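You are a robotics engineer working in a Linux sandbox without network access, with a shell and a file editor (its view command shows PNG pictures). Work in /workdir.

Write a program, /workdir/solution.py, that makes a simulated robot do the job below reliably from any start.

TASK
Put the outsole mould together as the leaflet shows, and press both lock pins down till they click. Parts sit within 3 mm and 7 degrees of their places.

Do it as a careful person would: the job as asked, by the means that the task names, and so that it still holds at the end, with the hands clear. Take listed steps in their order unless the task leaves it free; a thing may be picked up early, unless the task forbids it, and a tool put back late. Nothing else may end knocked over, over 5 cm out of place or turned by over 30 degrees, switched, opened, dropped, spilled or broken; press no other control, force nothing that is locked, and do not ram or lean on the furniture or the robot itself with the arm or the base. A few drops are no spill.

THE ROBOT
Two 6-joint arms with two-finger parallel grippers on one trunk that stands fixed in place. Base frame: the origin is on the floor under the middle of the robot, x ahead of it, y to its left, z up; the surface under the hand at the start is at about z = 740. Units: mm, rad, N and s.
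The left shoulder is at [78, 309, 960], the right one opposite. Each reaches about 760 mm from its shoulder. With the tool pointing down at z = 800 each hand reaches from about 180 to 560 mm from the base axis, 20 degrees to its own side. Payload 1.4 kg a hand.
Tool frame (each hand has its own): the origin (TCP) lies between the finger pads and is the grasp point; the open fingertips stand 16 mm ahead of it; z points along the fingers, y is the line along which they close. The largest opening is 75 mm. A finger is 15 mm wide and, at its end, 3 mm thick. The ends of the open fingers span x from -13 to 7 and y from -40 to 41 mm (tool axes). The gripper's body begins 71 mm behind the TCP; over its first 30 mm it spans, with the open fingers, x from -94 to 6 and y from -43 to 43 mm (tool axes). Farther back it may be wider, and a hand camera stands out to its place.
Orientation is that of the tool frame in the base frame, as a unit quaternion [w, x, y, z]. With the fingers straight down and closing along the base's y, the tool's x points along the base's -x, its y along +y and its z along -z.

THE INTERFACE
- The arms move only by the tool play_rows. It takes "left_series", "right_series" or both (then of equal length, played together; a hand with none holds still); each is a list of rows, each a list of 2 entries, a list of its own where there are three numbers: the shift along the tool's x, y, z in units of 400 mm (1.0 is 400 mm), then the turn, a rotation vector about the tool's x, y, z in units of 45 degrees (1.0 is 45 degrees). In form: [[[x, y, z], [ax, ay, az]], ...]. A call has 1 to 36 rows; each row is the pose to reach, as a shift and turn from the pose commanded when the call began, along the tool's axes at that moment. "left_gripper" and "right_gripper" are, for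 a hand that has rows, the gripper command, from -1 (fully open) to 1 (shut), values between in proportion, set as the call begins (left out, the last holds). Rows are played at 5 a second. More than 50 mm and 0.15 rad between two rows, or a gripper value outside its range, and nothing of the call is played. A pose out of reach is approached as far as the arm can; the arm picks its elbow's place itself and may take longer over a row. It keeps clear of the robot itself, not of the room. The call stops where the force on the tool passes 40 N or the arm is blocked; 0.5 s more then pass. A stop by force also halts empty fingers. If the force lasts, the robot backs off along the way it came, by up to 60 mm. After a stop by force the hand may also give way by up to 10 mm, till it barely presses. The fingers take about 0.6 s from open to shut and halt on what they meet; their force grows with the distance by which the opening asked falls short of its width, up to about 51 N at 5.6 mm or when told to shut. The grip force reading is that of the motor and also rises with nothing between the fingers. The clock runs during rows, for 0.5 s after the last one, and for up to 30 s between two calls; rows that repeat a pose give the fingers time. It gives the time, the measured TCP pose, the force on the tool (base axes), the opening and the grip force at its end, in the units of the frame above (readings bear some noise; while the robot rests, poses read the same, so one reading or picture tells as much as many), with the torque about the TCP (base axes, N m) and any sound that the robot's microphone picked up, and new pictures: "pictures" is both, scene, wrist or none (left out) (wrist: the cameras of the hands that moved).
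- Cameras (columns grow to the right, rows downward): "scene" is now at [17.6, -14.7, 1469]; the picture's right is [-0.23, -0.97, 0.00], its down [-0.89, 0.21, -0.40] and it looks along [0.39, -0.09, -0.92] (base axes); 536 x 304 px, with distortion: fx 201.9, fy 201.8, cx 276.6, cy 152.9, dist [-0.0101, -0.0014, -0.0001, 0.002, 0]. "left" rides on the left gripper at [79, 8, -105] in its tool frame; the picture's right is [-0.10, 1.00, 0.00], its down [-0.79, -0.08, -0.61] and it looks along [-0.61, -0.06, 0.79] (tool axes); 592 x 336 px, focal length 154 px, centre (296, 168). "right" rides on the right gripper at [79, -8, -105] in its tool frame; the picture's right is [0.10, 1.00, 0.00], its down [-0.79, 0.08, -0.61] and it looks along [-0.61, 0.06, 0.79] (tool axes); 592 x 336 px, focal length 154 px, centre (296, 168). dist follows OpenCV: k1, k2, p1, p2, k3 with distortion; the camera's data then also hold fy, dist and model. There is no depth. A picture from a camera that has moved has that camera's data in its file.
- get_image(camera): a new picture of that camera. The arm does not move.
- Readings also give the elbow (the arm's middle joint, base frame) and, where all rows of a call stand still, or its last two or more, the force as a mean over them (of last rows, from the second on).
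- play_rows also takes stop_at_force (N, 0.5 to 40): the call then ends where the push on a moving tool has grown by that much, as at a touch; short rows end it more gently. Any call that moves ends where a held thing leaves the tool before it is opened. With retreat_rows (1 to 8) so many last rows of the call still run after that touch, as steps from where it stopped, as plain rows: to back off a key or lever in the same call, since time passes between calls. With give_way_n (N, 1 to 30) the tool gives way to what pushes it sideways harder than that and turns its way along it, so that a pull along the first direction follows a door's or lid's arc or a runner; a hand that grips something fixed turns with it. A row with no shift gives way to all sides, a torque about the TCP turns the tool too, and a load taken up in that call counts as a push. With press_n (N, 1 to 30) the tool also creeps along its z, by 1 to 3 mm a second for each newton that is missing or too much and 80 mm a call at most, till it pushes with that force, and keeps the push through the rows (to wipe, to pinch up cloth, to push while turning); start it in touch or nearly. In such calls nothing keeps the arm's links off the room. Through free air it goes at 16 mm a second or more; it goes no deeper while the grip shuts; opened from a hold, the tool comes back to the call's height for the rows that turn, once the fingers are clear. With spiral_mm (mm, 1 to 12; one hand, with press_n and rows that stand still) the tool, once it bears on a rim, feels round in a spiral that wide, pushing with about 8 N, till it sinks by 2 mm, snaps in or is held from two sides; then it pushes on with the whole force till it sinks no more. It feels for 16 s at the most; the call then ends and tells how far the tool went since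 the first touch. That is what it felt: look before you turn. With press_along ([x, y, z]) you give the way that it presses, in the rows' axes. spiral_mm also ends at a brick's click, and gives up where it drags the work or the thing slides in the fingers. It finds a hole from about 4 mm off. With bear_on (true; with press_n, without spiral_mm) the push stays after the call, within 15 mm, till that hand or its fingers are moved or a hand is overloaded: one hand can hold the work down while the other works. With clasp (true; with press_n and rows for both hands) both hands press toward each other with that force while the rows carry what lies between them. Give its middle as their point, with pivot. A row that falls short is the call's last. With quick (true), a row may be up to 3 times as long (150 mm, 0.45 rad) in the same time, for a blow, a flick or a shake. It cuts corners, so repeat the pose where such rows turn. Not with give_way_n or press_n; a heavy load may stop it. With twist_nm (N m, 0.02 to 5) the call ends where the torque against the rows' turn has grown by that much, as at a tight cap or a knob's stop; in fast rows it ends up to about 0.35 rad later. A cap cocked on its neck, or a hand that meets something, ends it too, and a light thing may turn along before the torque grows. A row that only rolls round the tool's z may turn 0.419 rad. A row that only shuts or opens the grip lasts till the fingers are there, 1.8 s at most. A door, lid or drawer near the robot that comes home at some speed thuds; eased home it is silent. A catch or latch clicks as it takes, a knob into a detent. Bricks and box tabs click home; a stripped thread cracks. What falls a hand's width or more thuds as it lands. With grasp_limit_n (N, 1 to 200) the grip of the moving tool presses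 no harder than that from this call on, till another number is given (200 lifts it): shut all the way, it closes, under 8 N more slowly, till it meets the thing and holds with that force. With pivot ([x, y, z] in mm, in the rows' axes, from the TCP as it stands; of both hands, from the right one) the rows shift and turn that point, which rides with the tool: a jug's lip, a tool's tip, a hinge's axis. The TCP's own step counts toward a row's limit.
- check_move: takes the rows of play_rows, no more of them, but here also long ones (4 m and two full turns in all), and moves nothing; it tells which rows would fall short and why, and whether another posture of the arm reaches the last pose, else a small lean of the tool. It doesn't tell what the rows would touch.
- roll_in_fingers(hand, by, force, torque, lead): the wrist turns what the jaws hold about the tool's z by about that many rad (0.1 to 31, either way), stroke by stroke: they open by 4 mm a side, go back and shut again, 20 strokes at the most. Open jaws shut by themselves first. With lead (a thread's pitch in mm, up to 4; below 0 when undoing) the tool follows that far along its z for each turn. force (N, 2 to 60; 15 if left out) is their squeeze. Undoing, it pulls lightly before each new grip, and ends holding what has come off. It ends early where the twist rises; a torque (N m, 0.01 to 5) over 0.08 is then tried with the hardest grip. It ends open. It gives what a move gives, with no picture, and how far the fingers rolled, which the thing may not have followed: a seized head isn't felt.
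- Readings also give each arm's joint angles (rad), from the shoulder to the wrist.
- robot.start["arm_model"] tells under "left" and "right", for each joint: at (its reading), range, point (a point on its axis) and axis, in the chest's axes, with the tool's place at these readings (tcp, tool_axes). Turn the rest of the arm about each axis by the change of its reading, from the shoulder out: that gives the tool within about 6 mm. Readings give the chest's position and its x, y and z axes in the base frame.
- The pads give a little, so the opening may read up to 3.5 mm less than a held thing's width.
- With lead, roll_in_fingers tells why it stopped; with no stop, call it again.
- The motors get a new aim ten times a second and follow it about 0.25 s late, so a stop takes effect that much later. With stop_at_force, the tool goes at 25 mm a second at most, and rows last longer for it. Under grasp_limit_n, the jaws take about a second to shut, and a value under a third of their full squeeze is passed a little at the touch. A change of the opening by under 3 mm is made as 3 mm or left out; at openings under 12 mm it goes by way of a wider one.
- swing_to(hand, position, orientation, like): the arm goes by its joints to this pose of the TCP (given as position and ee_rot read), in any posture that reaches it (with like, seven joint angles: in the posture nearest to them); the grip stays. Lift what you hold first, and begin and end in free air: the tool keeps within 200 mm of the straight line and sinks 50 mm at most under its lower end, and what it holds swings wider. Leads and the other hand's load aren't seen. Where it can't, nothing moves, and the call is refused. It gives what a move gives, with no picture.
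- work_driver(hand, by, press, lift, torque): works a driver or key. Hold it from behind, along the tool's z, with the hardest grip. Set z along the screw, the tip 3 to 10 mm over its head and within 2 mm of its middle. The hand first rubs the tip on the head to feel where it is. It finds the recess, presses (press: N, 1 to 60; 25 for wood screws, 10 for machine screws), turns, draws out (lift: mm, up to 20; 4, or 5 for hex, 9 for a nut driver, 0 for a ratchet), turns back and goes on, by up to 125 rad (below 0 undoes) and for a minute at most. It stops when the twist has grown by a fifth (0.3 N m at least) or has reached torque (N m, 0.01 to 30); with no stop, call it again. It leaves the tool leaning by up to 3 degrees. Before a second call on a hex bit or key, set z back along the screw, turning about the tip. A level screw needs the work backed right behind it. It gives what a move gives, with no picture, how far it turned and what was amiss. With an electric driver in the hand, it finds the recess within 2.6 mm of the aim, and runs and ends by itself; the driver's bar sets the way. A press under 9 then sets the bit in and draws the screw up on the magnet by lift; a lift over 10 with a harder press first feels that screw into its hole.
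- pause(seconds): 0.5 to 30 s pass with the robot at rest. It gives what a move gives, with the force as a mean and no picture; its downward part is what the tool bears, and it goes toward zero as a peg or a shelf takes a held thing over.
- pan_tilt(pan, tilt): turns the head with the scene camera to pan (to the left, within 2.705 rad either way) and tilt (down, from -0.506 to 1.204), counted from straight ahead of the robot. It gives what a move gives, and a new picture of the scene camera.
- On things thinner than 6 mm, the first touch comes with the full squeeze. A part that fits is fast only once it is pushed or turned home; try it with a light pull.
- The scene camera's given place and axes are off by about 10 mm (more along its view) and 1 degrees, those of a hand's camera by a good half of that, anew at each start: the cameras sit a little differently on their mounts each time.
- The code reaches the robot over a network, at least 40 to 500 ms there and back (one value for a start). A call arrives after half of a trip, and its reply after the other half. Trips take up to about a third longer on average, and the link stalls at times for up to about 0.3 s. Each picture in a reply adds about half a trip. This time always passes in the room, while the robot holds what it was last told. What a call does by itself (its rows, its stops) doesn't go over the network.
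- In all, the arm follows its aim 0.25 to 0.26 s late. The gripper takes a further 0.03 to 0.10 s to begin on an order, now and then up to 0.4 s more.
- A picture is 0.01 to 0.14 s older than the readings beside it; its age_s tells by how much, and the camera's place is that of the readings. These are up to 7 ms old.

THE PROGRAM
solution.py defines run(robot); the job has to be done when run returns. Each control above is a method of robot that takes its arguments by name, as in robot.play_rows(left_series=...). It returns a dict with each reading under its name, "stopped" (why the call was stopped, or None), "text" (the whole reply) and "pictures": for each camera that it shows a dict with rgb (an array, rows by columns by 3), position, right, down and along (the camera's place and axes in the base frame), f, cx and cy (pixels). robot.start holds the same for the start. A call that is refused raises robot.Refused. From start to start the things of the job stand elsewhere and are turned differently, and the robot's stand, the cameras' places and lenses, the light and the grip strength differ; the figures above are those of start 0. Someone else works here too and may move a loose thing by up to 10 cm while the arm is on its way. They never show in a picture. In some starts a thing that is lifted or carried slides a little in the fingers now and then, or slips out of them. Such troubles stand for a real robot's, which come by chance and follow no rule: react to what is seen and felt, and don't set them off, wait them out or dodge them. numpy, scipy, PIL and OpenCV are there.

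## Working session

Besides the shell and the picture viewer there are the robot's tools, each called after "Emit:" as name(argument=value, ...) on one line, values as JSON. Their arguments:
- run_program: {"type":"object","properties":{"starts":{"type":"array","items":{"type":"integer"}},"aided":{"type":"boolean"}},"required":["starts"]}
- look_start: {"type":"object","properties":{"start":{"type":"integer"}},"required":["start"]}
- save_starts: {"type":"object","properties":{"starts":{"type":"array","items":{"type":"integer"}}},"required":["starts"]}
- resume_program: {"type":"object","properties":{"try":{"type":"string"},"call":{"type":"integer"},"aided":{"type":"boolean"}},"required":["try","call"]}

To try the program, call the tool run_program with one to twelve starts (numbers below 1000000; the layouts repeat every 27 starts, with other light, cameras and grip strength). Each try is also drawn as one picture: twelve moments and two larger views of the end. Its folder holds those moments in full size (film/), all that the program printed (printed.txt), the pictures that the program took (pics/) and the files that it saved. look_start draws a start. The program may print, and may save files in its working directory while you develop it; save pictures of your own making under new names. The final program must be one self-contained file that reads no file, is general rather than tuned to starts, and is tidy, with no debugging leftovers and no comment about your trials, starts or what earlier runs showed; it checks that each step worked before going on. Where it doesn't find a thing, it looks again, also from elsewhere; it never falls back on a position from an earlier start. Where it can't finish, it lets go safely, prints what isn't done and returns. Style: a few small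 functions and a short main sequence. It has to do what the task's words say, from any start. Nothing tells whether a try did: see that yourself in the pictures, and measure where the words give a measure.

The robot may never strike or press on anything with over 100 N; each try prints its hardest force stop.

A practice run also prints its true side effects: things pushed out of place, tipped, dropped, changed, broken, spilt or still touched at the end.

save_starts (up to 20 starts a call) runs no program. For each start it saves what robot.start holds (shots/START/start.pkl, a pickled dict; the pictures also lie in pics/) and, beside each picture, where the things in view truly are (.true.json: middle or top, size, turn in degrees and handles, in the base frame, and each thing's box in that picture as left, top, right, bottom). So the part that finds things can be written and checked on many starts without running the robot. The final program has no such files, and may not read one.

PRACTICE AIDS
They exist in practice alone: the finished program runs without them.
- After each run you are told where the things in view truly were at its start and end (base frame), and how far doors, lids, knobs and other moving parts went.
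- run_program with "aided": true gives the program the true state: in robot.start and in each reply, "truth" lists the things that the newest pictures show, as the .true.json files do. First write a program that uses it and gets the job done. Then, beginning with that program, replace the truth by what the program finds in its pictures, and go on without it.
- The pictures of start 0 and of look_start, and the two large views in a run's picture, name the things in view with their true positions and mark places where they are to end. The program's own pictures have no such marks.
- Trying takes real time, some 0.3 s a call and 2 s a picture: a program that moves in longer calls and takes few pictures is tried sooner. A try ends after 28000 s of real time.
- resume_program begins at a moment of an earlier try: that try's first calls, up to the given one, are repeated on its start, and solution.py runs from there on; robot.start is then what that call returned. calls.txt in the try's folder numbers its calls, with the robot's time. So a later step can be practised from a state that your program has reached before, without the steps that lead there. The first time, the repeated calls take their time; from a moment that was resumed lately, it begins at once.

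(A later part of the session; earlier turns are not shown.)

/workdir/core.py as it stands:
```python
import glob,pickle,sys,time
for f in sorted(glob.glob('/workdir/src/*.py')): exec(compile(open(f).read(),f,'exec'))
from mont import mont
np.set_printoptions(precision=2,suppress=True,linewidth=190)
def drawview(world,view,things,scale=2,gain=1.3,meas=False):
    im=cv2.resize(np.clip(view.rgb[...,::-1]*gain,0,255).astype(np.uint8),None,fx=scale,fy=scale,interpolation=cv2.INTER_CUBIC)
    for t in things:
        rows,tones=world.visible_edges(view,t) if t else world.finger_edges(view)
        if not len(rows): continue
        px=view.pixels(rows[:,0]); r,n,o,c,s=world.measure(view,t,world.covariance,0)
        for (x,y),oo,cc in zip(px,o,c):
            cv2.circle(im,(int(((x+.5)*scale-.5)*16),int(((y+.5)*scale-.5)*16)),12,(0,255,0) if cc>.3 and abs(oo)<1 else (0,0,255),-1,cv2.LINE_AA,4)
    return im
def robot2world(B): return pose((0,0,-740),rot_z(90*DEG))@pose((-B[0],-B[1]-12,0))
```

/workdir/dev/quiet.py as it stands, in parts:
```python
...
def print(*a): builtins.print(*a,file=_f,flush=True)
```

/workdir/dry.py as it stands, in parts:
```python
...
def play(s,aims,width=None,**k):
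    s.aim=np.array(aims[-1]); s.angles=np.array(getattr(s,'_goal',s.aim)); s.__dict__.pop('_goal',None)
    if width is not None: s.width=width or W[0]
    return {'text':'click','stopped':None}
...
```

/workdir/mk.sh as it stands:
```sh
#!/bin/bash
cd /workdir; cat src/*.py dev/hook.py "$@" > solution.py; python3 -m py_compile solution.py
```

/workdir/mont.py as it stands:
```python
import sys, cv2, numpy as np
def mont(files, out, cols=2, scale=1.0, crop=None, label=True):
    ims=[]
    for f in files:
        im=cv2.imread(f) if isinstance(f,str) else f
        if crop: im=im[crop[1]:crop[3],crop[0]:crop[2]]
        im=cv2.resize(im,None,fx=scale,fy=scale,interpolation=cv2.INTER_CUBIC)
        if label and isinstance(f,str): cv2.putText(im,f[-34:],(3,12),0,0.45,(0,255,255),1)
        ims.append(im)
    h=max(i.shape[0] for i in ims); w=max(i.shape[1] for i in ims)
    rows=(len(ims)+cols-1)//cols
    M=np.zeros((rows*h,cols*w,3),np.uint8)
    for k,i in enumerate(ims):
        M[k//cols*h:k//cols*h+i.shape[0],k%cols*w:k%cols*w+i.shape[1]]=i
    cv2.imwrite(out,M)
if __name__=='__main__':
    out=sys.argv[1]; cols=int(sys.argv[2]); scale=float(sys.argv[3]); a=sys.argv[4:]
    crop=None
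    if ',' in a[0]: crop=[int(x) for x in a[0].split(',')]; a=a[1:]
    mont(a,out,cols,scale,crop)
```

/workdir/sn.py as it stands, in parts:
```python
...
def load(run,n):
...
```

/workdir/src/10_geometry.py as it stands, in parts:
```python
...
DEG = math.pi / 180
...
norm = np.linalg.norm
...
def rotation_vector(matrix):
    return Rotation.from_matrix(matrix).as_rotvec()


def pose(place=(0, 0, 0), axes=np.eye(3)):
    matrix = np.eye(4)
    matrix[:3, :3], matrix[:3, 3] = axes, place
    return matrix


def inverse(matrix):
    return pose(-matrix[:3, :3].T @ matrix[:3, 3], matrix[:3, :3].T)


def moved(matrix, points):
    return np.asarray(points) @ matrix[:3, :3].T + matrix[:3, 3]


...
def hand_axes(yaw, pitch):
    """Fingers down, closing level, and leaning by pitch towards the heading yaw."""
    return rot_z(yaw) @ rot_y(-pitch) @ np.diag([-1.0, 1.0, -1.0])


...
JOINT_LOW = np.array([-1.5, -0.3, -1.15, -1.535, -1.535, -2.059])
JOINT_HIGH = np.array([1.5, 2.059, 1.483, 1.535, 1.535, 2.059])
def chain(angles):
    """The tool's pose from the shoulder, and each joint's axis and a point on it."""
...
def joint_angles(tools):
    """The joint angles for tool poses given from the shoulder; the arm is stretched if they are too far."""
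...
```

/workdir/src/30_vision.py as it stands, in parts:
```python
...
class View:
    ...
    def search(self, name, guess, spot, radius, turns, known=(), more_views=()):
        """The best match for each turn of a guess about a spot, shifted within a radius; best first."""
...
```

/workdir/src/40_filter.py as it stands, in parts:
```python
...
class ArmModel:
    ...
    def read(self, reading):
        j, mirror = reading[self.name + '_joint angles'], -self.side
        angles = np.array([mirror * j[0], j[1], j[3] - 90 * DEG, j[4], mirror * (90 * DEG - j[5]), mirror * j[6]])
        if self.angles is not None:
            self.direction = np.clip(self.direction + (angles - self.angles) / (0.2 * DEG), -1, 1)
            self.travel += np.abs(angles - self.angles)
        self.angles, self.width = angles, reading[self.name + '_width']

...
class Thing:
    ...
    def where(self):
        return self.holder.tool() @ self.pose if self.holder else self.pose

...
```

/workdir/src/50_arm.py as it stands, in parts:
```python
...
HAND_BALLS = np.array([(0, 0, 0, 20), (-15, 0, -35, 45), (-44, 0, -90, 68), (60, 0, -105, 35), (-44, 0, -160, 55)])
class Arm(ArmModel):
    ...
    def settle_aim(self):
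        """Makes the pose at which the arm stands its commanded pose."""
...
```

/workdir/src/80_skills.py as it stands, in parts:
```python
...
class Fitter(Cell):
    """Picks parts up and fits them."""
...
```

```bash
cd /workdir; cp -r src src_bak5; grep -h "body" runs/06*/out.txt | cut -c1-260 | sort | uniq -c | sort -rn | head -20; grep -l check_move dev/*.py; grep -h -m3 check_move runs/0*/calls.txt | head -5 | cut -c1-400; python3 - <<'E'
import json,glob,pickle,numpy as np,os
def th(o):
    t=o.get('truth') or []
    return t['things'] if isinstance(t,dict) else t
import collections
R=collections.defaultdict(list)
for d in sorted(glob.glob('runs/0[4-9]*/log.pkl')):
    if os.path.getsize(d)<5e7: continue
    st,LOG=pickle.load(open(d,'rb'))
    mid=None; last={}
    for n,kw,o in LOG:
        T=th(o)
        g=[t['centre'] for t in T if t['name']=='guide pin' and abs(t['centre'][2]-780)<1.5 and t['tilt']<1]
        if len(g)==2 and abs(g[0][1]-g[1][1])>150: mid=np.mean(g,0)
        if mid is not None:
            for t in T:
                c=np.array(t.get('centre',(0,0,0)))-mid
                if abs(c[0])<8 and abs(c[1])<130 and t.get('tilt',9)<2: last[t['name'],np.sign(c[1]) if t['name'] in('air vent','lock pin','guide pin') else 0]=(-c[1],c[0],c[2]+40)
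    for k,v in last.items(): R[k].append(v)
    del st,LOG
for k,v in R.items(): print(k,len(v),np.round(np.mean(v,0),2),np.round(np.std(v,0),2))
E
```

```text
      1 [80] SOUND right hand out of reach, approached as far as the arm can: row 24 (row 24: the arm would meet the robot's body; short by 3.0 mm and 0.0 rad)
      1 [5880] SOUND left hand out of reach, approached as far as the arm can: row 13 (row 13: the arm would meet the robot's body; short by 4.0 mm and 0.035 rad)
      1 [5754] SOUND right hand out of reach, approached as far as the arm can: row 32 (row 32: the arm would meet the robot's body; short by 5.0 mm and 0.0 rad)
      1 [386] SOUND left hand out of reach, approached as far as the arm can: row 6 (row 6: the arm would meet the robot's body; short by 12.0 mm and 0.0 rad)
      1 [358] SOUND left hand out of reach, approached as far as the arm can: row 9 (row 9: the arm would meet the robot's body; short by 11.0 mm and 0.157 rad)
      1 [3509] SOUND right hand out of reach, approached as far as the arm can: row 34 (row 34: the arm would meet the robot's body; short by 7.0 mm and 0.0 rad)
      1 [299] SOUND left hand out of reach, approached as far as the arm can: row 4 (row 4: the arm would meet the robot's body; short by 11.0 mm and 0.0 rad)
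      1 [286] SOUND left hand out of reach, approached as far as the arm can: row 6 (row 6: the arm would meet the robot's body; short by 4.0 mm and 0.0 rad)
      1 [258] SOUND left hand out of reach, approached as far as the arm can: row 7 (row 7: the arm would meet the robot's body; short by 3.0 mm and 0.035 rad)
      1 [196] SOUND left hand out of reach, approached as far as the arm can: row 4 (row 4: the arm would meet the robot's body; short by 3.0 mm and 0.017 rad)
      1 [186] SOUND left hand out of reach, approached as far as the arm can: row 7 (row 7: the arm would meet the robot's body; short by 5.0 mm and 0.087 rad)
dev/e1.py
dev/hook.py
124 163.8 s check_move
125 164.1 s check_move
1 0.1 s check_move
2 0.2 s check_move
3 0.4 s check_moveTraceback (most recent call last):
  File "<stdin>", line 9, in <module>
EOFError: Ran out of input
```

```bash
cd /workdir; cat > dev/body.py <<'E'
def main(robot):
    c=Fitter(robot); rng=np.random.default_rng(1); R=[]
    for arm in c.arms: arm.play([arm.rest])
    for arm in c.arms:
        arm.settle_aim(); n=0
        while n<(450 if arm.name=='left' else 150):
            p=np.array([rng.uniform(60,360),rng.uniform(-150,420)*arm.side,rng.uniform(750,1000)])
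            yaw=math.atan2(p[1]-300*arm.side,p[0]-60)+rng.uniform(-1.8,1.8)
            T=pose(p,hand_axes(yaw,rng.uniform(-50,60)*DEG))
            q=joint_angles(inverse(arm.shoulder)@T)
            if np.minimum(q-JOINT_LOW,JOINT_HIGH-q).min()<.05 or norm((arm.shoulder@chain(q)[0]-T)[:3,3])>1: continue
            n+=1
            aims=np.linspace(arm.aim,q,37)[1:]; s=inverse(chain(arm.aim)[0]); steps=[s@chain(a)[0] for a in aims]
            try: o=robot.check_move(**{arm.name+'_series':[[list(t[:3,3]/400),list(rotation_vector(t[:3,:3])/(45*DEG))] for t in steps]})
            except robot.Refused as e: continue
            R.append((arm.name,aims,o['text']))
    pickle.dump(R,open('body.pkl','wb'))
E
./mk.sh dev/body.py
python3 - <<'E'
import json,glob,pickle,numpy as np,os
def th(o):
    t=o.get('truth') or []
    return t['things'] if isinstance(t,dict) else t
import collections
R=collections.defaultdict(list)
for d in sorted(glob.glob('runs/0[4-9]*/log.pkl')):
    if os.path.getsize(d)<5e7: continue
    try: st,LOG=pickle.load(open(d,'rb'))
    except EOFError: continue
    mid=None; last={}
    for n,kw,o in LOG:
        T=th(o)
        g=[t['centre'] for t in T if t['name']=='guide pin' and abs(t['centre'][2]-780)<1.5 and t['tilt']<1]
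        if len(g)==2 and abs(g[0][1]-g[1][1])>150: mid=np.mean(g,0)
        if mid is not None:
            for t in T:
                c=np.array(t.get('centre',(0,0,0)))-mid
                if abs(c[0])<8 and abs(c[1])<130 and t.get('tilt',9)<2: last[t['name'],np.sign(c[1]) if t['name'] in('air vent','lock pin','guide pin') else 0]=(-c[1],c[0],c[2]+40)
    for k,v in last.items(): R[k].append(v)
    del st,LOG
for k,v in R.items(): print(k,len(v),np.round(np.mean(v,0),2),np.round(np.std(v,0),2))
E
```

```text
('heel tread plate', 0) 12 [-52.67   0.17  35.  ] [0.47 0.37 0.  ]
('arch tread plate', 0) 12 [-11.08   1.17  30.  ] [0.76 0.37 0.  ]
('ball tread plate', 0) 12 [24.42 -0.42 30.  ] [0.64 0.49 0.  ]
('toe tread plate', 0) 12 [58.58 -0.67 30.  ] [0.49 0.47 0.  ]
('size stamp', 0) 11 [-9.91  1.   26.  ] [0.29 0.   0.  ]
('heel filler', 0) 12 [-53.33   0.17  43.  ] [0.47 0.37 0.  ]
('guide pin', np.float64(1.0)) 12 [-93.5    0.42  41.33] [1.66 1.44 4.42]
('guide pin', np.float64(-1.0)) 12 [94.  0. 40.] [0. 0. 0.]
('mould frame', 0) 11 [ 0.   -0.55 39.  ] [0.  0.5 0. ]
('mould lid', 0) 11 [ 0.09 -1.09 66.45] [0.67 1.5  4.6 ]
('air vent', np.float64(-1.0)) 10 [58.2 -0.3 60.1] [1.08 1.27 0.3 ]
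('air vent', np.float64(1.0)) 10 [-65.9  -0.4  60.1] [0.83 1.2  0.3 ]
('pouring bush', 0) 10 [-35.9  -0.4  63. ] [0.83 1.11 0.  ]
('lock pin', np.float64(-1.0)) 8 [119.38  -0.5   70.38] [ 0.7   1.   23.46]
('lock pin', np.float64(1.0)) 8 [-118.88    0.     66.  ] [ 0.33  0.5  12.74]
```

Emit:
run_program(starts=[8], aided=true)

```text
start 8: the program ran to its end; ended at 151 s after 604 calls; force stops 0; side effects: none; picture: runs/068_start8/film.png
truly, at the start (base frame, mm): heel tread plate middle [263.0, -270.0, 752.0], turned 139.0 degrees; arch tread plate middle [440.0, -178.0, 747.0], turned 11.0 degrees; ball tread plate middle [547.0, 8.0, 747.0], turned -173.0 degrees; toe tread plate middle [464.0, -324.0, 747.0], turned -40.0 degrees; size stamp middle [300.0, -184.0, 750.0], turned 56.0 degrees; heel filler middle [329.0, -231.0, 745.0], turned -121.0 degrees; mould frame middle [301.0, 21.0, 751.0], turned -108.0 degrees; mould lid middle [356.0, 265.0, 755.0], turned 2.0 degrees; guide pin middle [517.0, 335.0, 782.0], turned -90.0 degrees; air vent middle [303.0, 335.0, 776.0], turned -90.0 degrees; guide pin middle [477.0, 335.0, 782.0], turned -90.0 degrees; air vent middle [269.0, 335.0, 776.0], turned -90.0 degrees; pouring bush middle [343.0, 335.0, 779.0], turned -90.0 degrees; lock pin middle [458.0, 441.0, 750.0], turned -133.0 degrees; lock pin middle [542.0, 143.0, 750.0], turned -82.0 degrees; yellow sandal middle [327.0, 595.0, 760.0], turned -5.0 degrees
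truly, at the end (base frame, mm): heel tread plate middle [263.0, -270.0, 752.0], turned 139.0 degrees; arch tread plate middle [440.0, -178.0, 747.0], turned 11.0 degrees; ball tread plate middle [547.0, 8.0, 747.0], turned -173.0 degrees; toe tread plate middle [464.0, -324.0, 747.0], turned -40.0 degrees; size stamp middle [300.0, -184.0, 750.0], turned 56.0 degrees; heel filler middle [329.0, -231.0, 745.0], turned -121.0 degrees; mould frame middle [301.0, 21.0, 751.0], turned -108.0 degrees; mould lid middle [356.0, 265.0, 755.0], turned 2.0 degrees; guide pin middle [517.0, 335.0, 782.0], turned -90.0 degrees; air vent middle [303.0, 335.0, 776.0], turned -90.0 degrees; guide pin middle [477.0, 335.0, 782.0], turned -90.0 degrees; air vent middle [269.0, 335.0, 776.0], turned -90.0 degrees; pouring bush middle [343.0, 335.0, 779.0], turned -90.0 degrees; lock pin middle [458.0, 441.0, 750.0], turned -133.0 degrees; lock pin middle [542.0, 143.0, 750.0], turned -82.0 degrees; yellow sandal middle [327.0, 595.0, 760.0], turned -5.0 degrees
```

```bash
cd /workdir; cat > t_body.py <<'E'
from core import *
import re,collections
R=pickle.load(open('runs/068_start8/body.pkl','rb'))
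print(collections.Counter(re.sub(r'[\d.]+','#',r[2])[:150] for r in R).most_common(6))
for r in [r for r in R if 'body' in r[2]][:3]: print(r[2])
E
python3 t_body.py
```

```text
[('every row is in reach', 422), ("left hand would fall short: row #, #, #, #, # (row #: the arm would meet the robot's body; short by # mm and # rad; no clear posture reaches the last ", 21), ("left hand would fall short: row #, #, #, # (row #: the arm would meet the robot's body; short by # mm and # rad; no clear posture reaches the last pos", 16), ("left hand would fall short: row #, #, #, #, #, # (row #: the arm would meet the robot's body; short by # mm and # rad; no clear posture reaches the la", 12), ("left hand would fall short: row #, # (row #: the arm would meet the robot's body; short by # mm and # rad; no clear posture reaches the last pose from", 12), ("left hand would fall short: row # (row #: the arm would meet the robot's body; short by # mm and # rad; no clear posture reaches the last pose from he", 10)]
right hand would fall short: row 31, 32, 33, 34, 35, 36 (row 31: the arm would meet the robot's body; short by 3.0 mm and 0.017 rad; no clear posture reaches the last pose from here; it does with the tool turned by [0.052, 0.419, -0.314] rad about the base axes)
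right hand would fall short: row 19, 20, 21, 22, 23, 24, 25, 26, 27, 28, 29, 30, 31, 32, 33, 34, 35, 36 (row 19: the arm would meet the robot's body; short by 7.0 mm and 0.017 rad; no clear posture reaches the last pose from here)
right hand would fall short: row 33, 34, 35, 36 (row 33: the arm would meet the robot's body; short by 19.0 mm and 0.07 rad; no clear posture reaches the last pose from here)
```

```bash
cd /workdir; cat > t_body.py <<'E'
from core import *
import re,collections
R=pickle.load(open('runs/068_start8/body.pkl','rb'))
np.set_printoptions(precision=0,suppress=True,linewidth=200)
OK=[];BAD=[]
for name,aims,text in R:
    side=1 if name=='left' else -1; sh=pose((60,300*side,960))
    m=re.search(r"row (\d+): the arm would meet the robot's body; short by ([\d.]+)",text)
    k=int(m.group(1))-1 if m else 36 if 'every row' in text else 0
    def pts(q):
        T,_,P=chain(q); T=sh@T; P=moved(sh,P); return T,P
    OK+=[(side,aims[j]) for j in range(max(k-12,0),k,3)]+([(side,aims[k-1])] if k else [])
    if m: BAD.append((side,aims[k],float(m.group(2))))
pickle.dump((OK,BAD),open('v/body.pkl','wb'))
print(len(OK),len(BAD))
for side,q,s in BAD[::4]:
    sh=pose((60,300*side,960)); T,_,P=chain(q); T=sh@T; P=moved(sh,P); M=np.array([1,side,1])
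    print(s,'tcp',T[:3,3]*M,'cam',moved(T,(79,0,-105))*M,'body',moved(T,(-44,0,-90))*M,'wr',P[5]*M,P[4]*M,P[3]*M,'elb',P[2]*M)
E
python3 t_body.py
```

```text
2890 156
3.0 tcp [293. 195. 827.] cam [197. 106. 838.] body [275. 158. 919.] wr [256. 134. 946.] [239. 114. 969.] [ 245.  107. 1042.] elb [ 119.  239. 1216.]
9.0 tcp [167. 137. 834.] cam [ 80. 132. 932.] body [203. 138. 928.] wr [200. 138. 969.] [ 197.  137. 1004.] [ 195.  139. 1078.] elb [  62.  297. 1224.]
5.0 tcp [171. 230. 778.] cam [153. 235. 908.] body [250. 258. 834.] wr [269. 266. 869.] [285. 273. 900.] [318. 269. 966.] elb [ 206.  282. 1191.]
10.0 tcp [167. 396. 823.] cam [110. 380. 940.] body [226. 405. 904.] wr [234. 405. 944.] [240. 405. 979.] [ 250.  411. 1052.] elb [  91.  318. 1224.]
13.0 tcp [237. 136. 759.] cam [165.  78. 853.] body [261. 156. 854.] wr [257. 153. 895.] [254. 150. 930.] [ 252.  151. 1004.] elb [ 139.  239. 1212.]
9.0 tcp [319.  97. 818.] cam [189. 110. 804.] body [264. 102. 902.] wr [229. 106. 923.] [199. 109. 941.] [166. 154. 990.] elb [ 103.  241. 1219.]
16.0 tcp [187.  73. 787.] cam [189.  72. 918.] body [245.   4. 830.] wr [261. -15. 863.] [275. -32. 891.] [300. -70. 949.] elb [ 191.   97. 1103.]
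9.0 tcp [199. 219. 855.] cam [182. 242. 983.] body [217. 143. 917.] wr [220. 125. 954.] [222. 110. 986.] [ 240.   89. 1054.] elb [ 114.  236. 1216.]
9.0 tcp [169.  86. 870.] cam [265. 143. 940.] body [166.  74. 970.] wr [ 180.   80. 1008.] [ 192.   85. 1041.] [ 195.   81. 1114.] elb [  76.  274. 1224.]
6.0 tcp [215. 293. 806.] cam [206. 283. 937.] body [239. 374. 860.] wr [244. 395. 895.] [248. 413. 925.] [274. 429. 992.] elb [ 159.  360. 1206.]
9.0 tcp [181. 108. 831.] cam [107. 139. 935.] body [221.  91. 922.] wr [220.  91. 963.] [219.  92. 998.] [ 219.   93. 1072.] elb [  95.  254. 1221.]
7.0 tcp [218. -53. 797.] cam [138.  16. 875.] body [229. -65. 896.] wr [220. -58. 935.] [212. -51. 969.] [ 204.  -34. 1041.] elb [ 122.  156. 1186.]
7.0 tcp [271. 151. 826.] cam [161. 212. 862.] body [253. 158. 924.] wr [231. 170. 957.] [213. 180. 985.] [ 178.  207. 1044.] elb [  35.  320. 1219.]
18.0 tcp [311.  -3. 781.] cam [182. -11. 807.] body [284. -17. 877.] wr [257. -22. 907.] [234. -26. 933.] [ 225.   -9. 1005.] elb [ 139.  152. 1179.]
13.0 tcp [200.  22. 796.] cam [186.  48. 924.] body [237. -45. 860.] wr [245. -60. 897.] [252. -72. 930.] [266. -99. 997.] elb [ 165.   96. 1121.]
17.0 tcp [253. -46. 791.] cam [277.   1. 912.] body [ 223. -102.  868.] wr [ 218. -111.  908.] [ 214. -118.  942.] [ 218. -129. 1016.] elb [ 139.   86. 1122.]
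6.0 tcp [223. 398. 803.] cam [168. 491. 878.] body [233. 388. 902.] wr [227. 399. 941.] [222. 408. 974.] [ 224.  410. 1048.] elb [  74.  309. 1224.]
5.0 tcp [191. 347. 813.] cam [161. 332. 940.] body [256. 383. 880.] wr [270. 391. 918.] [282. 398. 950.] [ 307.  409. 1019.] elb [ 157.  343. 1210.]
9.0 tcp [197. 225. 843.] cam [167. 271. 962.] body [222. 168. 922.] wr [224. 159. 962.] [225. 152. 996.] [ 235.  143. 1069.] elb [  87.  276. 1224.]
9.0 tcp [149. 438. 802.] cam [116. 413. 926.] body [213. 467. 873.] wr [226. 471. 912.] [237. 474. 945.] [ 252.  489. 1016.] elb [ 137.  376. 1209.]
11.0 tcp [217. 135. 815.] cam [216. 188. 935.] body [214.  72. 893.] wr [213.  63. 933.] [212.  55. 968.] [ 220.   44. 1041.] elb [ 120.  204. 1207.]
6.0 tcp [183. 106. 834.] cam [109.  79. 939.] body [225. 121. 924.] wr [225. 121. 965.] [ 224.  121. 1000.] [ 224.  121. 1074.] elb [  87.  271. 1223.]
20.0 tcp [209.  68. 808.] cam [201. 187. 865.] body [215.  71. 908.] wr [215.  90. 944.] [216. 106. 976.] [ 199.  128. 1045.] elb [  87.  267. 1223.]
5.0 tcp [241. 223. 804.] cam [258. 298. 911.] body [228. 179. 893.] wr [227. 178. 934.] [226. 178. 970.] [ 225.  178. 1044.] elb [  83.  283. 1224.]
6.0 tcp [313.  45. 804.] cam [192.   6. 838.] body [295.  35. 902.] wr [271.  26. 934.] [251.  18. 962.] [ 243.   30. 1035.] elb [ 135.  189. 1198.]
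7.0 tcp [213.  95. 852.] cam [209. 117. 981.] body [213.  15. 912.] wr [213.  -4. 948.] [212. -20. 979.] [ 225.  -48. 1047.] elb [ 133.  147. 1177.]
7.0 tcp [199. 386. 844.] cam [216. 403. 973.] body [269. 452. 872.] wr [291. 473. 900.] [310. 491. 923.] [353. 524. 973.] elb [ 216.  419. 1157.]
5.0 tcp [195. 205. 815.] cam [160. 237. 938.] body [243. 159. 890.] wr [251. 151. 929.] [258. 144. 963.] [ 274.  132. 1035.] elb [ 134.  242. 1213.]
12.0 tcp [162. 182. 784.] cam [ 99. 182. 899.] body [218. 189. 866.] wr [224. 191. 907.] [229. 192. 942.] [ 235.  188. 1015.] elb [ 112.  267. 1221.]
4.0 tcp [205. 291. 849.] cam [144. 298. 965.] body [262. 282. 930.] wr [269. 281. 971.] [ 275.  280. 1005.] [ 287.  279. 1078.] elb [  81.  298. 1224.]
6.0 tcp [201. 374. 872.] cam [193. 340. 999.] body [201. 448. 939.] wr [199. 464. 977.] [ 198.  477. 1010.] [ 211.  494. 1081.] elb [  83.  330. 1223.]
13.0 tcp [207.  -8. 834.] cam [200. 115. 879.] body [208.   4. 933.] wr [208.  26. 967.] [207.  45. 997.] [ 189.   77. 1061.] elb [  91.  246. 1221.]
5.0 tcp [145. 252. 876.] cam [ 125.  288. 1001.] body [174. 188. 947.] wr [178. 175. 986.] [ 182.  165. 1020.] [ 197.  148. 1090.] elb [  53.  307. 1222.]
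8.0 tcp [199. -99. 837.] cam [293. -16. 875.] body [216. -92. 935.] wr [235. -77. 968.] [252. -64. 997.] [ 248.  -56. 1070.] elb [ 141.  147. 1175.]
5.0 tcp [203. 325. 864.] cam [183. 276. 984.] body [226. 384. 942.] wr [230. 392. 981.] [ 233.  400. 1016.] [ 244.  407. 1089.] elb [  60.  300. 1223.]
9.0 tcp [255.  57. 820.] cam [252.  64. 951.] body [221. -23. 869.] wr [211. -44. 903.] [203. -62. 932.] [215. -92. 999.] elb [ 138.  102. 1141.]
5.0 tcp [186. 195. 875.] cam [157. 224. 999.] body [236. 145. 946.] wr [245. 136. 985.] [ 253.  128. 1018.] [ 271.  112. 1088.] elb [ 110.  255. 1220.]
9.0 tcp [250. 139. 835.] cam [243. 143. 966.] body [217.  56. 882.] wr [207.  34. 915.] [198.  15. 943.] [ 212.  -13. 1010.] elb [ 131.  153. 1182.]
11.0 tcp [206. 167. 800.] cam [263. 266. 864.] body [222. 154. 898.] wr [235. 166. 935.] [247. 176. 966.] [ 254.  171. 1040.] elb [ 108.  268. 1221.]
```

```bash
cd /workdir; cat > t_body.py <<'E'
from core import *
from scipy.optimize import minimize
np.set_printoptions(precision=0,suppress=True,linewidth=200)
OK,BAD=pickle.load(open('v/body.pkl','rb'))
def pts(side,q):
    sh=pose((60,300*side,960)); T,_,P=chain(q); T=sh@T; P=moved(sh,P)
    return np.vstack([moved(T,HAND_BALLS[:,:3]),moved(T,[(79,0,-105),(0,50,-20),(0,-50,-20)]),P[3:6]])*(1,side,1)
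A=np.array([pts(s,q) for s,q in OK]); B=np.array([pts(s,q) for s,q,_ in BAD])
# lower envelope of x for each point among the allowed poses, by height
for k in range(A.shape[1]):
    print(k,[ (z,int(A[(A[:,k,2]>=z)&(A[:,k,2]<z+40),k,0].min())) for z in range(740,1100,40) if ((A[:,k,2]>=z)&(A[:,k,2]<z+40)).any()])
def clear(P,v):
    X,Z=v[:2]; d=np.stack([P[...,0]-X,P[...,2]-Z],-1); dist=np.where(d.max(-1)>0,norm(np.maximum(d,0),axis=-1),d.max(-1))
    return (dist-v[2:]).min(-1)
def loss(v): return np.log1p(np.exp(-clear(A,v)/3)).sum()+3*np.log1p(np.exp(clear(B,v)/3)).sum()
best=None
for t in range(6):
    v=np.r_[170,860+20*t,HAND_BALLS[:,3]*.7,20,10,10,30,30,30]
    r=minimize(loss,v,method='Powell'); print(round(r.fun),r.x,(clear(A,r.x)<0).sum(),(clear(B,r.x)>0).sum(),np.sort(clear(B,r.x))[-5:])
E
python3 t_body.py
```

```text
0 [(740, 165), (780, 143), (820, 161), (860, 72), (900, 73), (940, 78), (980, 89)]
1 [(740, 205), (780, 189), (820, 160), (860, 147), (900, 92), (940, 99), (980, 95), (1020, 116)]
2 [(740, 249), (780, 269), (820, 229), (860, 189), (900, 130), (940, 119), (980, 121), (1020, 119), (1060, 113)]
3 [(780, 192), (820, 200), (860, 113), (900, 91), (940, 86), (980, 47), (1020, 22), (1060, 56)]
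4 [(820, 286), (860, 199), (900, 203), (940, 205), (980, 127), (1020, 127), (1060, 121)]
5 [(740, 186), (780, 193), (820, 172), (860, 77), (900, 77), (940, 71), (980, 28), (1020, 4), (1060, 42)]
6 [(740, 221), (780, 171), (820, 137), (860, 47), (900, 52), (940, 61), (980, 47)]
7 [(740, 155), (780, 166), (820, 107), (860, 95), (900, 56), (940, 78), (980, 64)]
8 [(860, 328), (900, 350), (940, 172), (980, 175), (1020, 142), (1060, 134)]
9 [(820, 289), (860, 196), (900, 201), (940, 202), (980, 128), (1020, 127), (1060, 121)]
10 [(780, 270), (820, 211), (860, 214), (900, 199), (940, 130), (980, 124), (1020, 121), (1060, 116)]
572 [ 200.  888.  -13.   11.   34.  -22. -786.  -13.  -26.  -29.   30. -433.  -53.] 81 25 [14. 15. 28. 28. 51.]
572 [ 200.  888.  -13.   11.   34.  -28.   -4.  -13.  -26.  -29.   30. -202.    7.] 81 25 [14. 15. 27. 28. 51.]
572 [ 200.  888.  -13.   11.   34.  -25. -130.  -13.  -26.  -29.   30. -428.   12.] 83 25 [14. 15. 28. 28. 51.]
572 [ 200.  888.  -13.   11.   34.  -22. -420.  -13.  -26.  -28.   30. -179.   13.] 83 25 [14. 15. 28. 28. 51.]
572 [ 200.  889.  -13.   11.   34.  -34.  -19.  -13.  -26.  -29.   30. -428.   13.] 83 25 [14. 15. 28. 28. 51.]
666 [148. 845.  39.  21.  94.  51.  38.  18.  31.  27.  30.  30.  30.] 102 31 [18. 18. 20. 37. 42.]
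```

```bash
cd /workdir; cat > t_body.py <<'E'
from core import *
from scipy.optimize import minimize,differential_evolution
np.set_printoptions(precision=0,suppress=True,linewidth=200)
OK,BAD=pickle.load(open('v/body.pkl','rb'))
def tool(side,q): return pose((60,300*side,960))@chain(q)[0]
A=np.array([tool(s,q) for s,q in OK]); B=np.array([tool(s,q) for s,q,_ in BAD]); sa=np.array([s for s,q in OK]); sb=np.array([b[0] for b in BAD])
def balls(T,C): return np.einsum('nij,kj->nki',T[:,:3,:3],C)+T[:,None,:3,3]
def box(P,lo,hi):
    d=np.maximum(lo-P,P-hi); return np.where(d.max(-1)>0,norm(np.maximum(d,0),axis=-1),d.max(-1))
def clear(T,v):
    C=np.c_[v[6:10],np.zeros(4),v[10:14]]; P=balls(T,C)
    d=np.minimum(box(P,np.array([-500,-v[1],0]),np.array([v[0],v[1],v[2]])),box(P,np.array([-500,-v[4],0]),np.array([v[3],v[4],v[5]])))
    return (d-v[14:18]).min(-1)
def loss(v): return np.logaddexp(0,-clear(A,v)/3).sum()+3*np.logaddexp(0,clear(B,v)/3).sum()
rng=np.random.default_rng(0)
for t in range(7):
    v=np.r_[170,450,870,100,150,1200, 0,-30,-44,60, 0,-70,-150,-105, 20,50,50,30]+rng.normal(size=18)*np.r_[10,60,20,30,50,50,np.full(12,8)]
    r=minimize(loss,v,method='L-BFGS-B',options=dict(eps=.3,maxiter=200)); print(round(r.fun),r.x,(clear(A,r.x)<0).sum(),(clear(B,r.x)>0).sum(),np.sort(clear(B,r.x))[-5:],np.sort(clear(A,r.x))[:3],flush=True)
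E
timeout 560 python3 t_body.py
```

```text
455 [ 199.  432.  876.  -33.  119. 1218.  -15.  -35.  -21.   88.   -5.  -67. -179. -109.    6.   37.   -0.  -14.] 77 21 [14. 16. 21. 32. 43.] [-25. -23. -19.]
534 [ 214.  513.  890. -113.   87. 1218.  -16.  -35.  -20.   88.   -4.  -70. -145. -108.  -11.   21.  -19.  -29.] 83 25 [15. 18. 21. 29. 43.] [-51. -41. -34.]
429 [ 213.  446.  887.  -15.   35. 1276.  -15.  -25.  -61.   88.   -2.  -62.  -78. -107.   -9.   15.   14.  -27.] 73 19 [11. 16. 21. 25. 43.] [-27. -24. -23.]
455 [ 200.  433.  877.    5.   47. 1167.  -15.  -35.  -34.   90.   -6.  -68. -126. -109.    4.   36.   -5.  -16.] 74 21 [14. 16. 20. 32. 42.] [-25. -23. -19.]
455 [ 187.  421.  868.  -17.  116. 1247.  -15.  -37.  -25.   85.  -14.  -71. -157. -112.   22.   50.   17.   -2.] 83 20 [13. 14. 20. 30. 42.] [-25. -25. -20.]
532 [ 209.  544.  884.  -81.  162. 1252.  -16.  -34.  -34.   87.   -3.  -69. -139. -108.   -5.   26.   -4.  -23.] 83 26 [14. 18. 21. 30. 43.] [-51. -41. -34.]
455 [ 201.  434.  877.  -25.  140. 1210.  -15.  -35.  -38.   87.   -5.  -67. -141. -109.    4.   35.   -5.  -15.] 75 21 [14. 16. 20. 32. 43.] [-25. -23. -19.]
```

```bash
cd /workdir; cat > t_body2.py <<'E'
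exec(open('t_body.py').read().split('def loss')[0])
v=np.array([187.,421,868,-17,116,1247,-15,-37,-25,85,-14,-71,-157,-112,22,50,17,-2])
cb=clear(B,v); ca=clear(A,v)
def sh(T,s): 
    M=np.array([1,s,1]); return f"tcp {T[:3,3]*M} body {moved(T,(-44,0,-90))*M} cam {moved(T,(79,0,-105))*M} x {T[:3,0]*M*10} y {T[:3,1]*M*10} z {T[:3,2]*M*10}"
for k in np.argsort(-cb)[:14]: print('BAD',round(cb[k]),BAD[k][2],sh(B[k],sb[k]))
for k in np.argsort(ca)[:28:2]: print('OK',round(ca[k]),sh(A[k],sa[k]))
E
python3 t_body2.py
```

```text
BAD 42 3.0 tcp [146. 280. 927.] body [180. 207. 986.] cam [ 132.  297. 1056.] x [-4.  8.  5.] y [-9. -4. -0.] z [-2.  4. -9.]
BAD 30 6.0 tcp [224. 302. 842.] body [268. 300. 932.] cam [145. 306. 947.] x [-10.   1.  -0.] y [ 1. 10.  0.] z [  0.   0. -10.]
BAD 20 5.0 tcp [153. 345. 903.] body [206. 292. 970.] cam [ 127.  367. 1030.] x [-7.  6.  4.] y [7. 7. 0.] z [-3.  3. -9.]
BAD 14 7.0 tcp [207. 276. 816.] body [261. 269. 900.] cam [142. 284. 930.] x [-10.   1.   1.] y [ -1. -10.  -0.] z [ -1.   0. -10.]
BAD 13 4.0 tcp [205. 291. 849.] body [262. 282. 930.] cam [144. 298. 965.] x [-10.   1.   2.] y [ 1. 10.  0.] z [ -2.   0. -10.]
BAD 12 5.0 tcp [205. 261. 829.] body [257. 269. 915.] cam [137. 253. 941.] x [-10.  -1.   1.] y [  1. -10.   0.] z [ -1.  -0. -10.]
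BAD 7 5.0 tcp [209. 382. 823.] body [240. 393. 918.] cam [124. 350. 917.] x [-9. -3. -1.] y [-3.  9. -0.] z [  1.   0. -10.]
BAD 6 10.0 tcp [156. 459. 832.] body [197. 465. 923.] cam [ 76. 441. 935.] x [-10.  -2.  -0.] y [-2. 10.  0.] z [  0.   0. -10.]
BAD 5 3.0 tcp [293. 195. 827.] body [275. 158. 919.] cam [197. 106. 838.] x [-6. -4. -7.] y [ 7. -7. -2.] z [ 5.  6. -7.]
BAD 5 4.0 tcp [285.  85. 826.] body [231.  36. 895.] cam [311. 112. 952.] x [7. 6. 3.] y [-7.  7. -0.] z [ 3.  2. -9.]
BAD 5 7.0 tcp [199. 386. 844.] body [269. 452. 872.] cam [216. 403. 973.] x [-5. -5.  7.] y [-7.  7. -0.] z [-5. -5. -7.]
BAD 4 3.0 tcp [175. 104. 875.] body [172.  92. 975.] cam [226. 200. 949.] x [ 4.  8. -3.] y [-9.  5.  0.] z [-2. -3. -9.]
BAD 3 6.0 tcp [214.   3. 833.] body [215.  20. 932.] cam [196. 127. 873.] x [-2.  8. -6.] y [-10.  -2.   0.] z [ 1. -6. -8.]
BAD 2 4.0 tcp [194. 192. 814.] body [269. 243. 857.] cam [192. 202. 945.] x [-7. -4.  6.] y [-5.  8. -1.] z [-5. -4. -8.]
OK -25 tcp [165.  75. 766.] body [232.  82. 840.] cam [119.  73. 889.] x [-10.  -1.   3.] y [  1. -10.   0.] z [ -3.  -0. -10.]
OK -20 tcp [173. 185. 788.] body [228. 193. 871.] cam [109. 184. 903.] x [-10.  -1.   1.] y [-1. 10. -0.] z [ -1.  -0. -10.]
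OK -18 tcp [178. 142. 839.] body [214. 143. 932.] cam [ 90. 135. 937.] x [-10.  -1.  -1.] y [  1. -10.  -0.] z [  1.   0. -10.]
OK -15 tcp [180. 179. 751.] body [249. 113. 779.] cam [197. 163. 880.] x [-5.  5.  7.] y [7. 7. 0.] z [-5.  5. -7.]
OK -14 tcp [179. -96. 803.] body [ 235. -102.  886.] cam [116. -83. 918.] x [-10.   2.   1.] y [ 2. 10. -0.] z [ -1.  -0. -10.]
OK -11 tcp [208. -19. 863.] body [166. -64. 942.] cam [246.  21. 982.] x [7. 7. 2.] y [ 7. -7.  0.] z [  1.   2. -10.]
OK -10 tcp [185. 184. 828.] body [224. 175. 920.] cam [103. 203. 929.] x [-10.   2.  -0.] y [ 2. 10. -0.] z [  0.  -0. -10.]
OK -9 tcp [181. 235. 782.] body [258. 263. 839.] cam [160. 239. 911.] x [-9. -2.  5.] y [  3. -10.   1.] z [-4. -2. -9.]
OK -9 tcp [180. 346. 847.] body [258. 339. 909.] cam [153. 345. 975.] x [-9.  1.  4.] y [ 1. 10.  0.] z [-4.  0. -9.]
OK -9 tcp [163. 419. 862.] body [194. 462. 947.] cam [123. 364. 974.] x [-6. -8.  1.] y [ 8. -6.  0.] z [ -1.  -1. -10.]
OK -8 tcp [188.  90. 842.] body [223. 102. 935.] cam [106.  60. 941.] x [-9. -3. -1.] y [-3.  9.  0.] z [  1.   0. -10.]
OK -7 tcp [233. 352. 806.] body [229. 405. 891.] cam [236. 284. 919.] x [  1. -10.   1.] y [10.  1.  0.] z [  0.  -1. -10.]
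OK -7 tcp [177.  58. 877.] body [262.  78. 925.] cam [ 170.   74. 1007.] x [-8. -1.  6.] y [-2. 10. -1.] z [-5. -2. -8.]
OK -6 tcp [209. 352. 792.] body [234. 369. 888.] cam [131. 300. 884.] x [-8. -6. -1.] y [ 6. -8. -0.] z [  1.   1. -10.]
```

```bash
cd /workdir; cat > t_body2.py <<'E'
exec(open('t_body.py').read().split('def clear')[0])
def clear(T,s,v):
    C=np.c_[v[3:6],np.zeros(3),v[6:9]]; P=balls(T,C)
    d=np.maximum(P[...,[0,2]]-v[:2],-99); d=np.where(d.max(-1)>0,norm(np.maximum(d,0),axis=-1),d.max(-1))
    col=norm(P[:,2,:2]-np.c_[np.full(len(s),60),300*s],axis=1)-v[2]
    return np.minimum((d-v[9:12]).min(-1),col)
def loss(v): return np.logaddexp(0,-clear(A,sa,v)/3).sum()+10*np.logaddexp(0,clear(B,sb,v)/3).sum()
rng=np.random.default_rng(0)
for t in range(5):
    v=np.r_[170,870,90, -10,-40,80, -10,-70,-105, 20,50,20]+rng.normal(size=12)*6
    r=minimize(loss,v,method='L-BFGS-B',options=dict(eps=.3,maxiter=200)); a,b=clear(A,sa,r.x),clear(B,sb,r.x); print(round(r.fun),r.x,(a<0).sum(),(b>0).sum(),np.sort(b)[-5:],np.sort(a)[:3],flush=True)
v=np.array([170.,860,100,-15,-37,80,-14,-75,-105,42,68,25]); a,b=clear(A,sa,v),clear(B,sb,v); print((a<0).sum(),(a<-15).sum(),(b>0).sum(),np.sort(b)[-5:],np.sort(a)[:3])
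E
python3 t_body2.py
```

```text
643 [ 194.  870.   95.  -13.  -40.   72.   -3.  -64. -112.   12.   46.    4.] 144 7 [1. 1. 2. 2. 2.] [-60. -50. -39.]
646 [ 189.  866.   94.  -18.  -40.   73.  -12.  -74. -111.   24.   52.    9.] 143 5 [1. 1. 1. 3. 3.] [-57. -47. -39.]
646 [ 188.  865.   95.  -17.  -40.   72.  -12.  -74. -111.   25.   53.   11.] 141 5 [1. 1. 1. 3. 3.] [-57. -47. -40.]
642 [ 194.  872.   96.  -15.  -38.   70.   -7.  -68. -113.   14.   46.    5.] 149 6 [1. 1. 1. 1. 2.] [-59. -49. -38.]
645 [ 191.  868.   95.  -16.  -38.   72.  -10.  -73. -113.   20.   50.    7.] 145 6 [1. 1. 1. 2. 3.] [-57. -46. -39.]
196 47 5 [1. 2. 2. 3. 5.] [-57. -47. -40.]
```

```bash
cd /workdir; ls runs | tail -45 | tr '\n' ' '; echo; python3 an.py $(ls runs | grep -E '^(044|050|057|061|062)_') | cut -c1-330
```

```text
035_start2 036_start2 037_start2 038_start2 039_start2 040_start2 041_start2 042_start2 043_start2 044_start1 044_start3 044_start5 044_start6 045_start5 046_start3 047_start3 048_start3 049_start4 050_start0 050_start2 050_start4 050_start7 051_start4 052_start4 053_start6 054_start0 055_start0 056_start0 057_start2 058_start2 059_start2 060_start2 061_start4 062_start10 062_start11 062_start12 062_start13 062_start8 062_start9 063_start9 064_start9 065_start9 066_start9 067_start9 068_start8 
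## 044_start1

45:0 stamp rc4w11p25/25 ok | 82:1 arch rc11w43p45/45 ok | 113:2 heel rc9w43p35/35 ok | 148:3 ball rc8w59p-15/-15 ok | 182:4 toe rc10w57p30/30 ok | 217:5 filler rc5w24p30/30 x@245 ok | 265:6 guide pin lc12w10p55/55 ok | 299:7 guide pin lc5w10p35/35 slid@312 ok UNSEATED@329 lc5w10p38/35 ok | 355:8 frame rc7w7p20/20 ok | 390:9 lid 
## 044_start3

47:0 stamp rc5w11p30/30 ok | 80:1 arch rc7w37p30/30 ok | 111:2 heel rc14w43p45/45 ok | 147:3 ball rc14w59p5/5>T rc10w59p-25/-25 ok | 202:4 toe rc14w57p40/40 <215 the toe is not between the fingers> <222 no hand can take the toe> <227 no hand can take the toe> <232 no hand can take the toe> <237 no hand can take the toe> <242 no 
## 044_start5

61:0 stamp rc6w11p40/40 ok | 96:1 arch lc8w43p25/25 ok | 135:2 heel rc11w43p40/40 slid@150 ok | 173:3 ball rc16w33p40/40>T rc7w59p25/25 ok | 228:4 toe rc10w57p25/25 ok | 260:5 filler rc6w24p35/35 ok | 299:6 guide pin lc5w10p35/35 ok | 327:7 guide pin lc4w10p25/25 slid@340 ok | 356:8 frame rc7w7p25/25 ok | 390:9 lid lc6w36p25/25 
## 044_start6

184:0 stamp rc5w11p35/35 ok | 226:1 arch rc10w43p0/0>T rc6w37p30/30 ok | 280:2 heel rc10w43p40/40 ok UNSEATED@317 lc10w43p36/35 <327 the heel is not between the fingers> lc10w43p37/35 <346 the heel is not between the fingers> lc10w43p36/35 ok | 385:3 ball rc9w59p-20/-20 ok | 419:4 toe rc18w57p20/20>T rc10w57p-15/-15 ok | 476:5 f
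## 050_start0

361:0 stamp rc5w11p35/35 ok | 393:1 arch rc7w37p25/25 ok | 431:2 heel rc16w45p30/30>T lc10w43p40/40 ok | 490:3 ball rc9w60p25/25 ok | 528:4 toe rc17w57p15/15>T rc10w57p-15/-15 x@579 x@592 slid@596 x@604 ok | 622:5 filler rc5w24p30/30 ok | 657:6 guide pin lc10w10p55/55 ok | 693:7 guide pin lc4w10p30/30 ok | 725:8 frame rc8w7p25/2
## 050_start2

57:0 stamp lc6w11p40/40 ok | 93:1 arch rc10w37p50/50 ok UNSEATED@137 lc3w37p11/15 ok UNSEATED@167 lc3w37p10/10 ok | 199:2 heel rc10w45p0/0>T lc6w43p-5/-5 ok | 258:3 ball rc12w59p40/40 ok | 292:4 toe rc11w57p40/40 ok | 330:5 filler rc8w24p50/50 slid@352 ok | 373:6 guide pin lc3w10p20/20 ok | 407:7 guide pin lc3w10p20/20 ok | 439:
## 050_start4

59:0 stamp lc10w11p-5/-5>T <67 the stamp is not where it was> rc4w11p25/25 ok | 145:1 arch rc4w37p25/25 ok | 179:2 heel rc9w43p35/35 slid@197 ok | 214:3 ball rc10w59p-10/-10 ok | 247:4 toe rc25w32p40/40>T rc10w57p25/25 ok | 304:5 filler rc5w24p30/30 x@331 ok | 350:6 guide pin lc10w10p35/35 <353 the guide pin is not where it was>
## 050_start7

46:0 stamp rc3w11p20/20 ok | 81:1 arch rc11w37p10/10 ok | 117:2 heel rc16w43p45/45>T lc5w43p10/10 x@169 x@181 x@193 x@205 x@217 x@229 <230 the heel does not go in> lc5w43p10/10 ok | 274:3 ball rc7w59p10/10 x@306 ok | 323:4 toe rc8w57p10/10 ok | 358:5 filler rc4w24p25/25 ok | 390:6 guide pin lc4w10p30/30 ok | 421:7 guide pin lc2w
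## 057_start2

0:9 lid <2 the left arm fell short: out of reach> lc4w12p15/15 ok | 58:10 bush lc3w24p5/5 G(-95,1,40)t3  | 96:11 vent lc4w13p20/20 V(57,-0,61)t2y-150 G(93,-0,40)t1  | 152:12 vent lc4w13p0/0 <171 the right arm fell short: out of reach> <173 the right arm fell short: out of reach> <175 the right arm fell short: out of reach> G(-95
## 061_start4

0:13 lock pin DRAG@4 lc26w7p35/35>T rc8w20p-35/56 slid@74 slid@85 V(30,-2,68)t180y80 G(94,-0,40)t1 L(119,-0,50)t3  | 97:14 lock pin lc15w7p5/5>T lc8w20p-35/56 slid@136 slid@140 slid@155 slid@159 G(-94,1,40)t3 L(-120,1,50)t0  UNSEATED@172 lc6w20p32/36 <182 the lock pin is not between the fingers> lc6w20p32/36 <187 the lock pin is
## 062_start10

163:0 stamp lc5w11p30/30 <2626 the stamp is not where it was> rc7w11p35/35 <3510 the right arm fell short: out of reach> rc6w11p35/35 <4414 the stamp is not where it was> lc6w11p30/30 <4717 the stamp is not where it was> DRAG@5623 <5623 no hand can reach the stamp> rc6w11p35/35 <5755 the right arm fell short: out of reach> lc5w1
## 062_start11

47:0 stamp rc9w11p45/45 ok | 81:1 arch rc9w37p-5/-5>T lc5w37p25/25 ok | 147:2 heel rc26w46p50/50>T lc8w43p30/30 ok | 207:3 ball rc15w33p-5/-5>T rc9w59p40/40 ok | 265:4 toe rc17w32p25/25>T rc13w57p40/40 <302 the toe is not between the fingers> lc16w32p-5/-5>T lc16w57p0/0>T lc16w32p10/10>T rc12w57p40/40 x@407 slid@413 x@424 x@440 
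## 062_start12

50:0 stamp rc7w11p45/45 ok | 119:1 arch rc10w37p15/15>T lc4w37p20/20 ok | 180:2 heel rc14w45p35/35>T lc7w43p-10/-10 ok | 241:3 ball lc20w34p40/40>T slid@256 lc10w59p-20/-20 ok | 297:4 toe rc13w57p45/45 ok | 334:5 filler rc10w24p50/50 ok | 373:6 guide pin lc4w10p30/30 ok | 410:7 guide pin lc5w10p35/35 STOP@423 <424 the left arm f
## 062_start13

56:0 stamp <62 no hand can look there> rc10w11p-40/-40 <81 the right arm fell short: out of reach> rc4w11p25/25 ok | 121:1 arch rc10w37p30/30 ok | 160:2 heel rc12w43p30/30>T slid@180 lc6w43p-5/-5 ok | 228:3 ball rc10w59p0/0>T lc6w59p10/10 ok | 287:4 toe rc13w32p25/25>T lc8w57p10/10 x@341 slid@347 x@359 x@377 x@391 x@405 x@426 x@
## 062_start8

62:0 stamp rc4w11p20/20 ok | 112:1 arch rc6w37p20/20 ok | 156:2 heel rc10w43p0/0>T lc5w43p0/0 <187 the left arm fell short: out of reach> lc5w43p0/0 <197 the left arm fell short: out of reach> lc5w43p0/0 <259 the left arm fell short: out of reach> lc5w43p0/0 <287 the left arm fell short: out of reach> lc5w43p0/0 <300 the left ar
## 062_start9

44:0 stamp rc14w11p45/45 ok | 90:1 arch rc10w37p40/40 ok | 128:2 heel rc11w43p45/45 ok | 172:3 ball rc8w59p35/35 ok | 206:4 toe rc10w57p30/30 STOP@219 <220 the right arm fell short: stopped in row 2 (right ha> rc11w57p30/30 ok | 257:5 filler lc5w24p25/25 ok | 297:6 guide pin lc6w10p45/45 slid@312 ok | 332:7 guide pin lc4w10p30/3
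```

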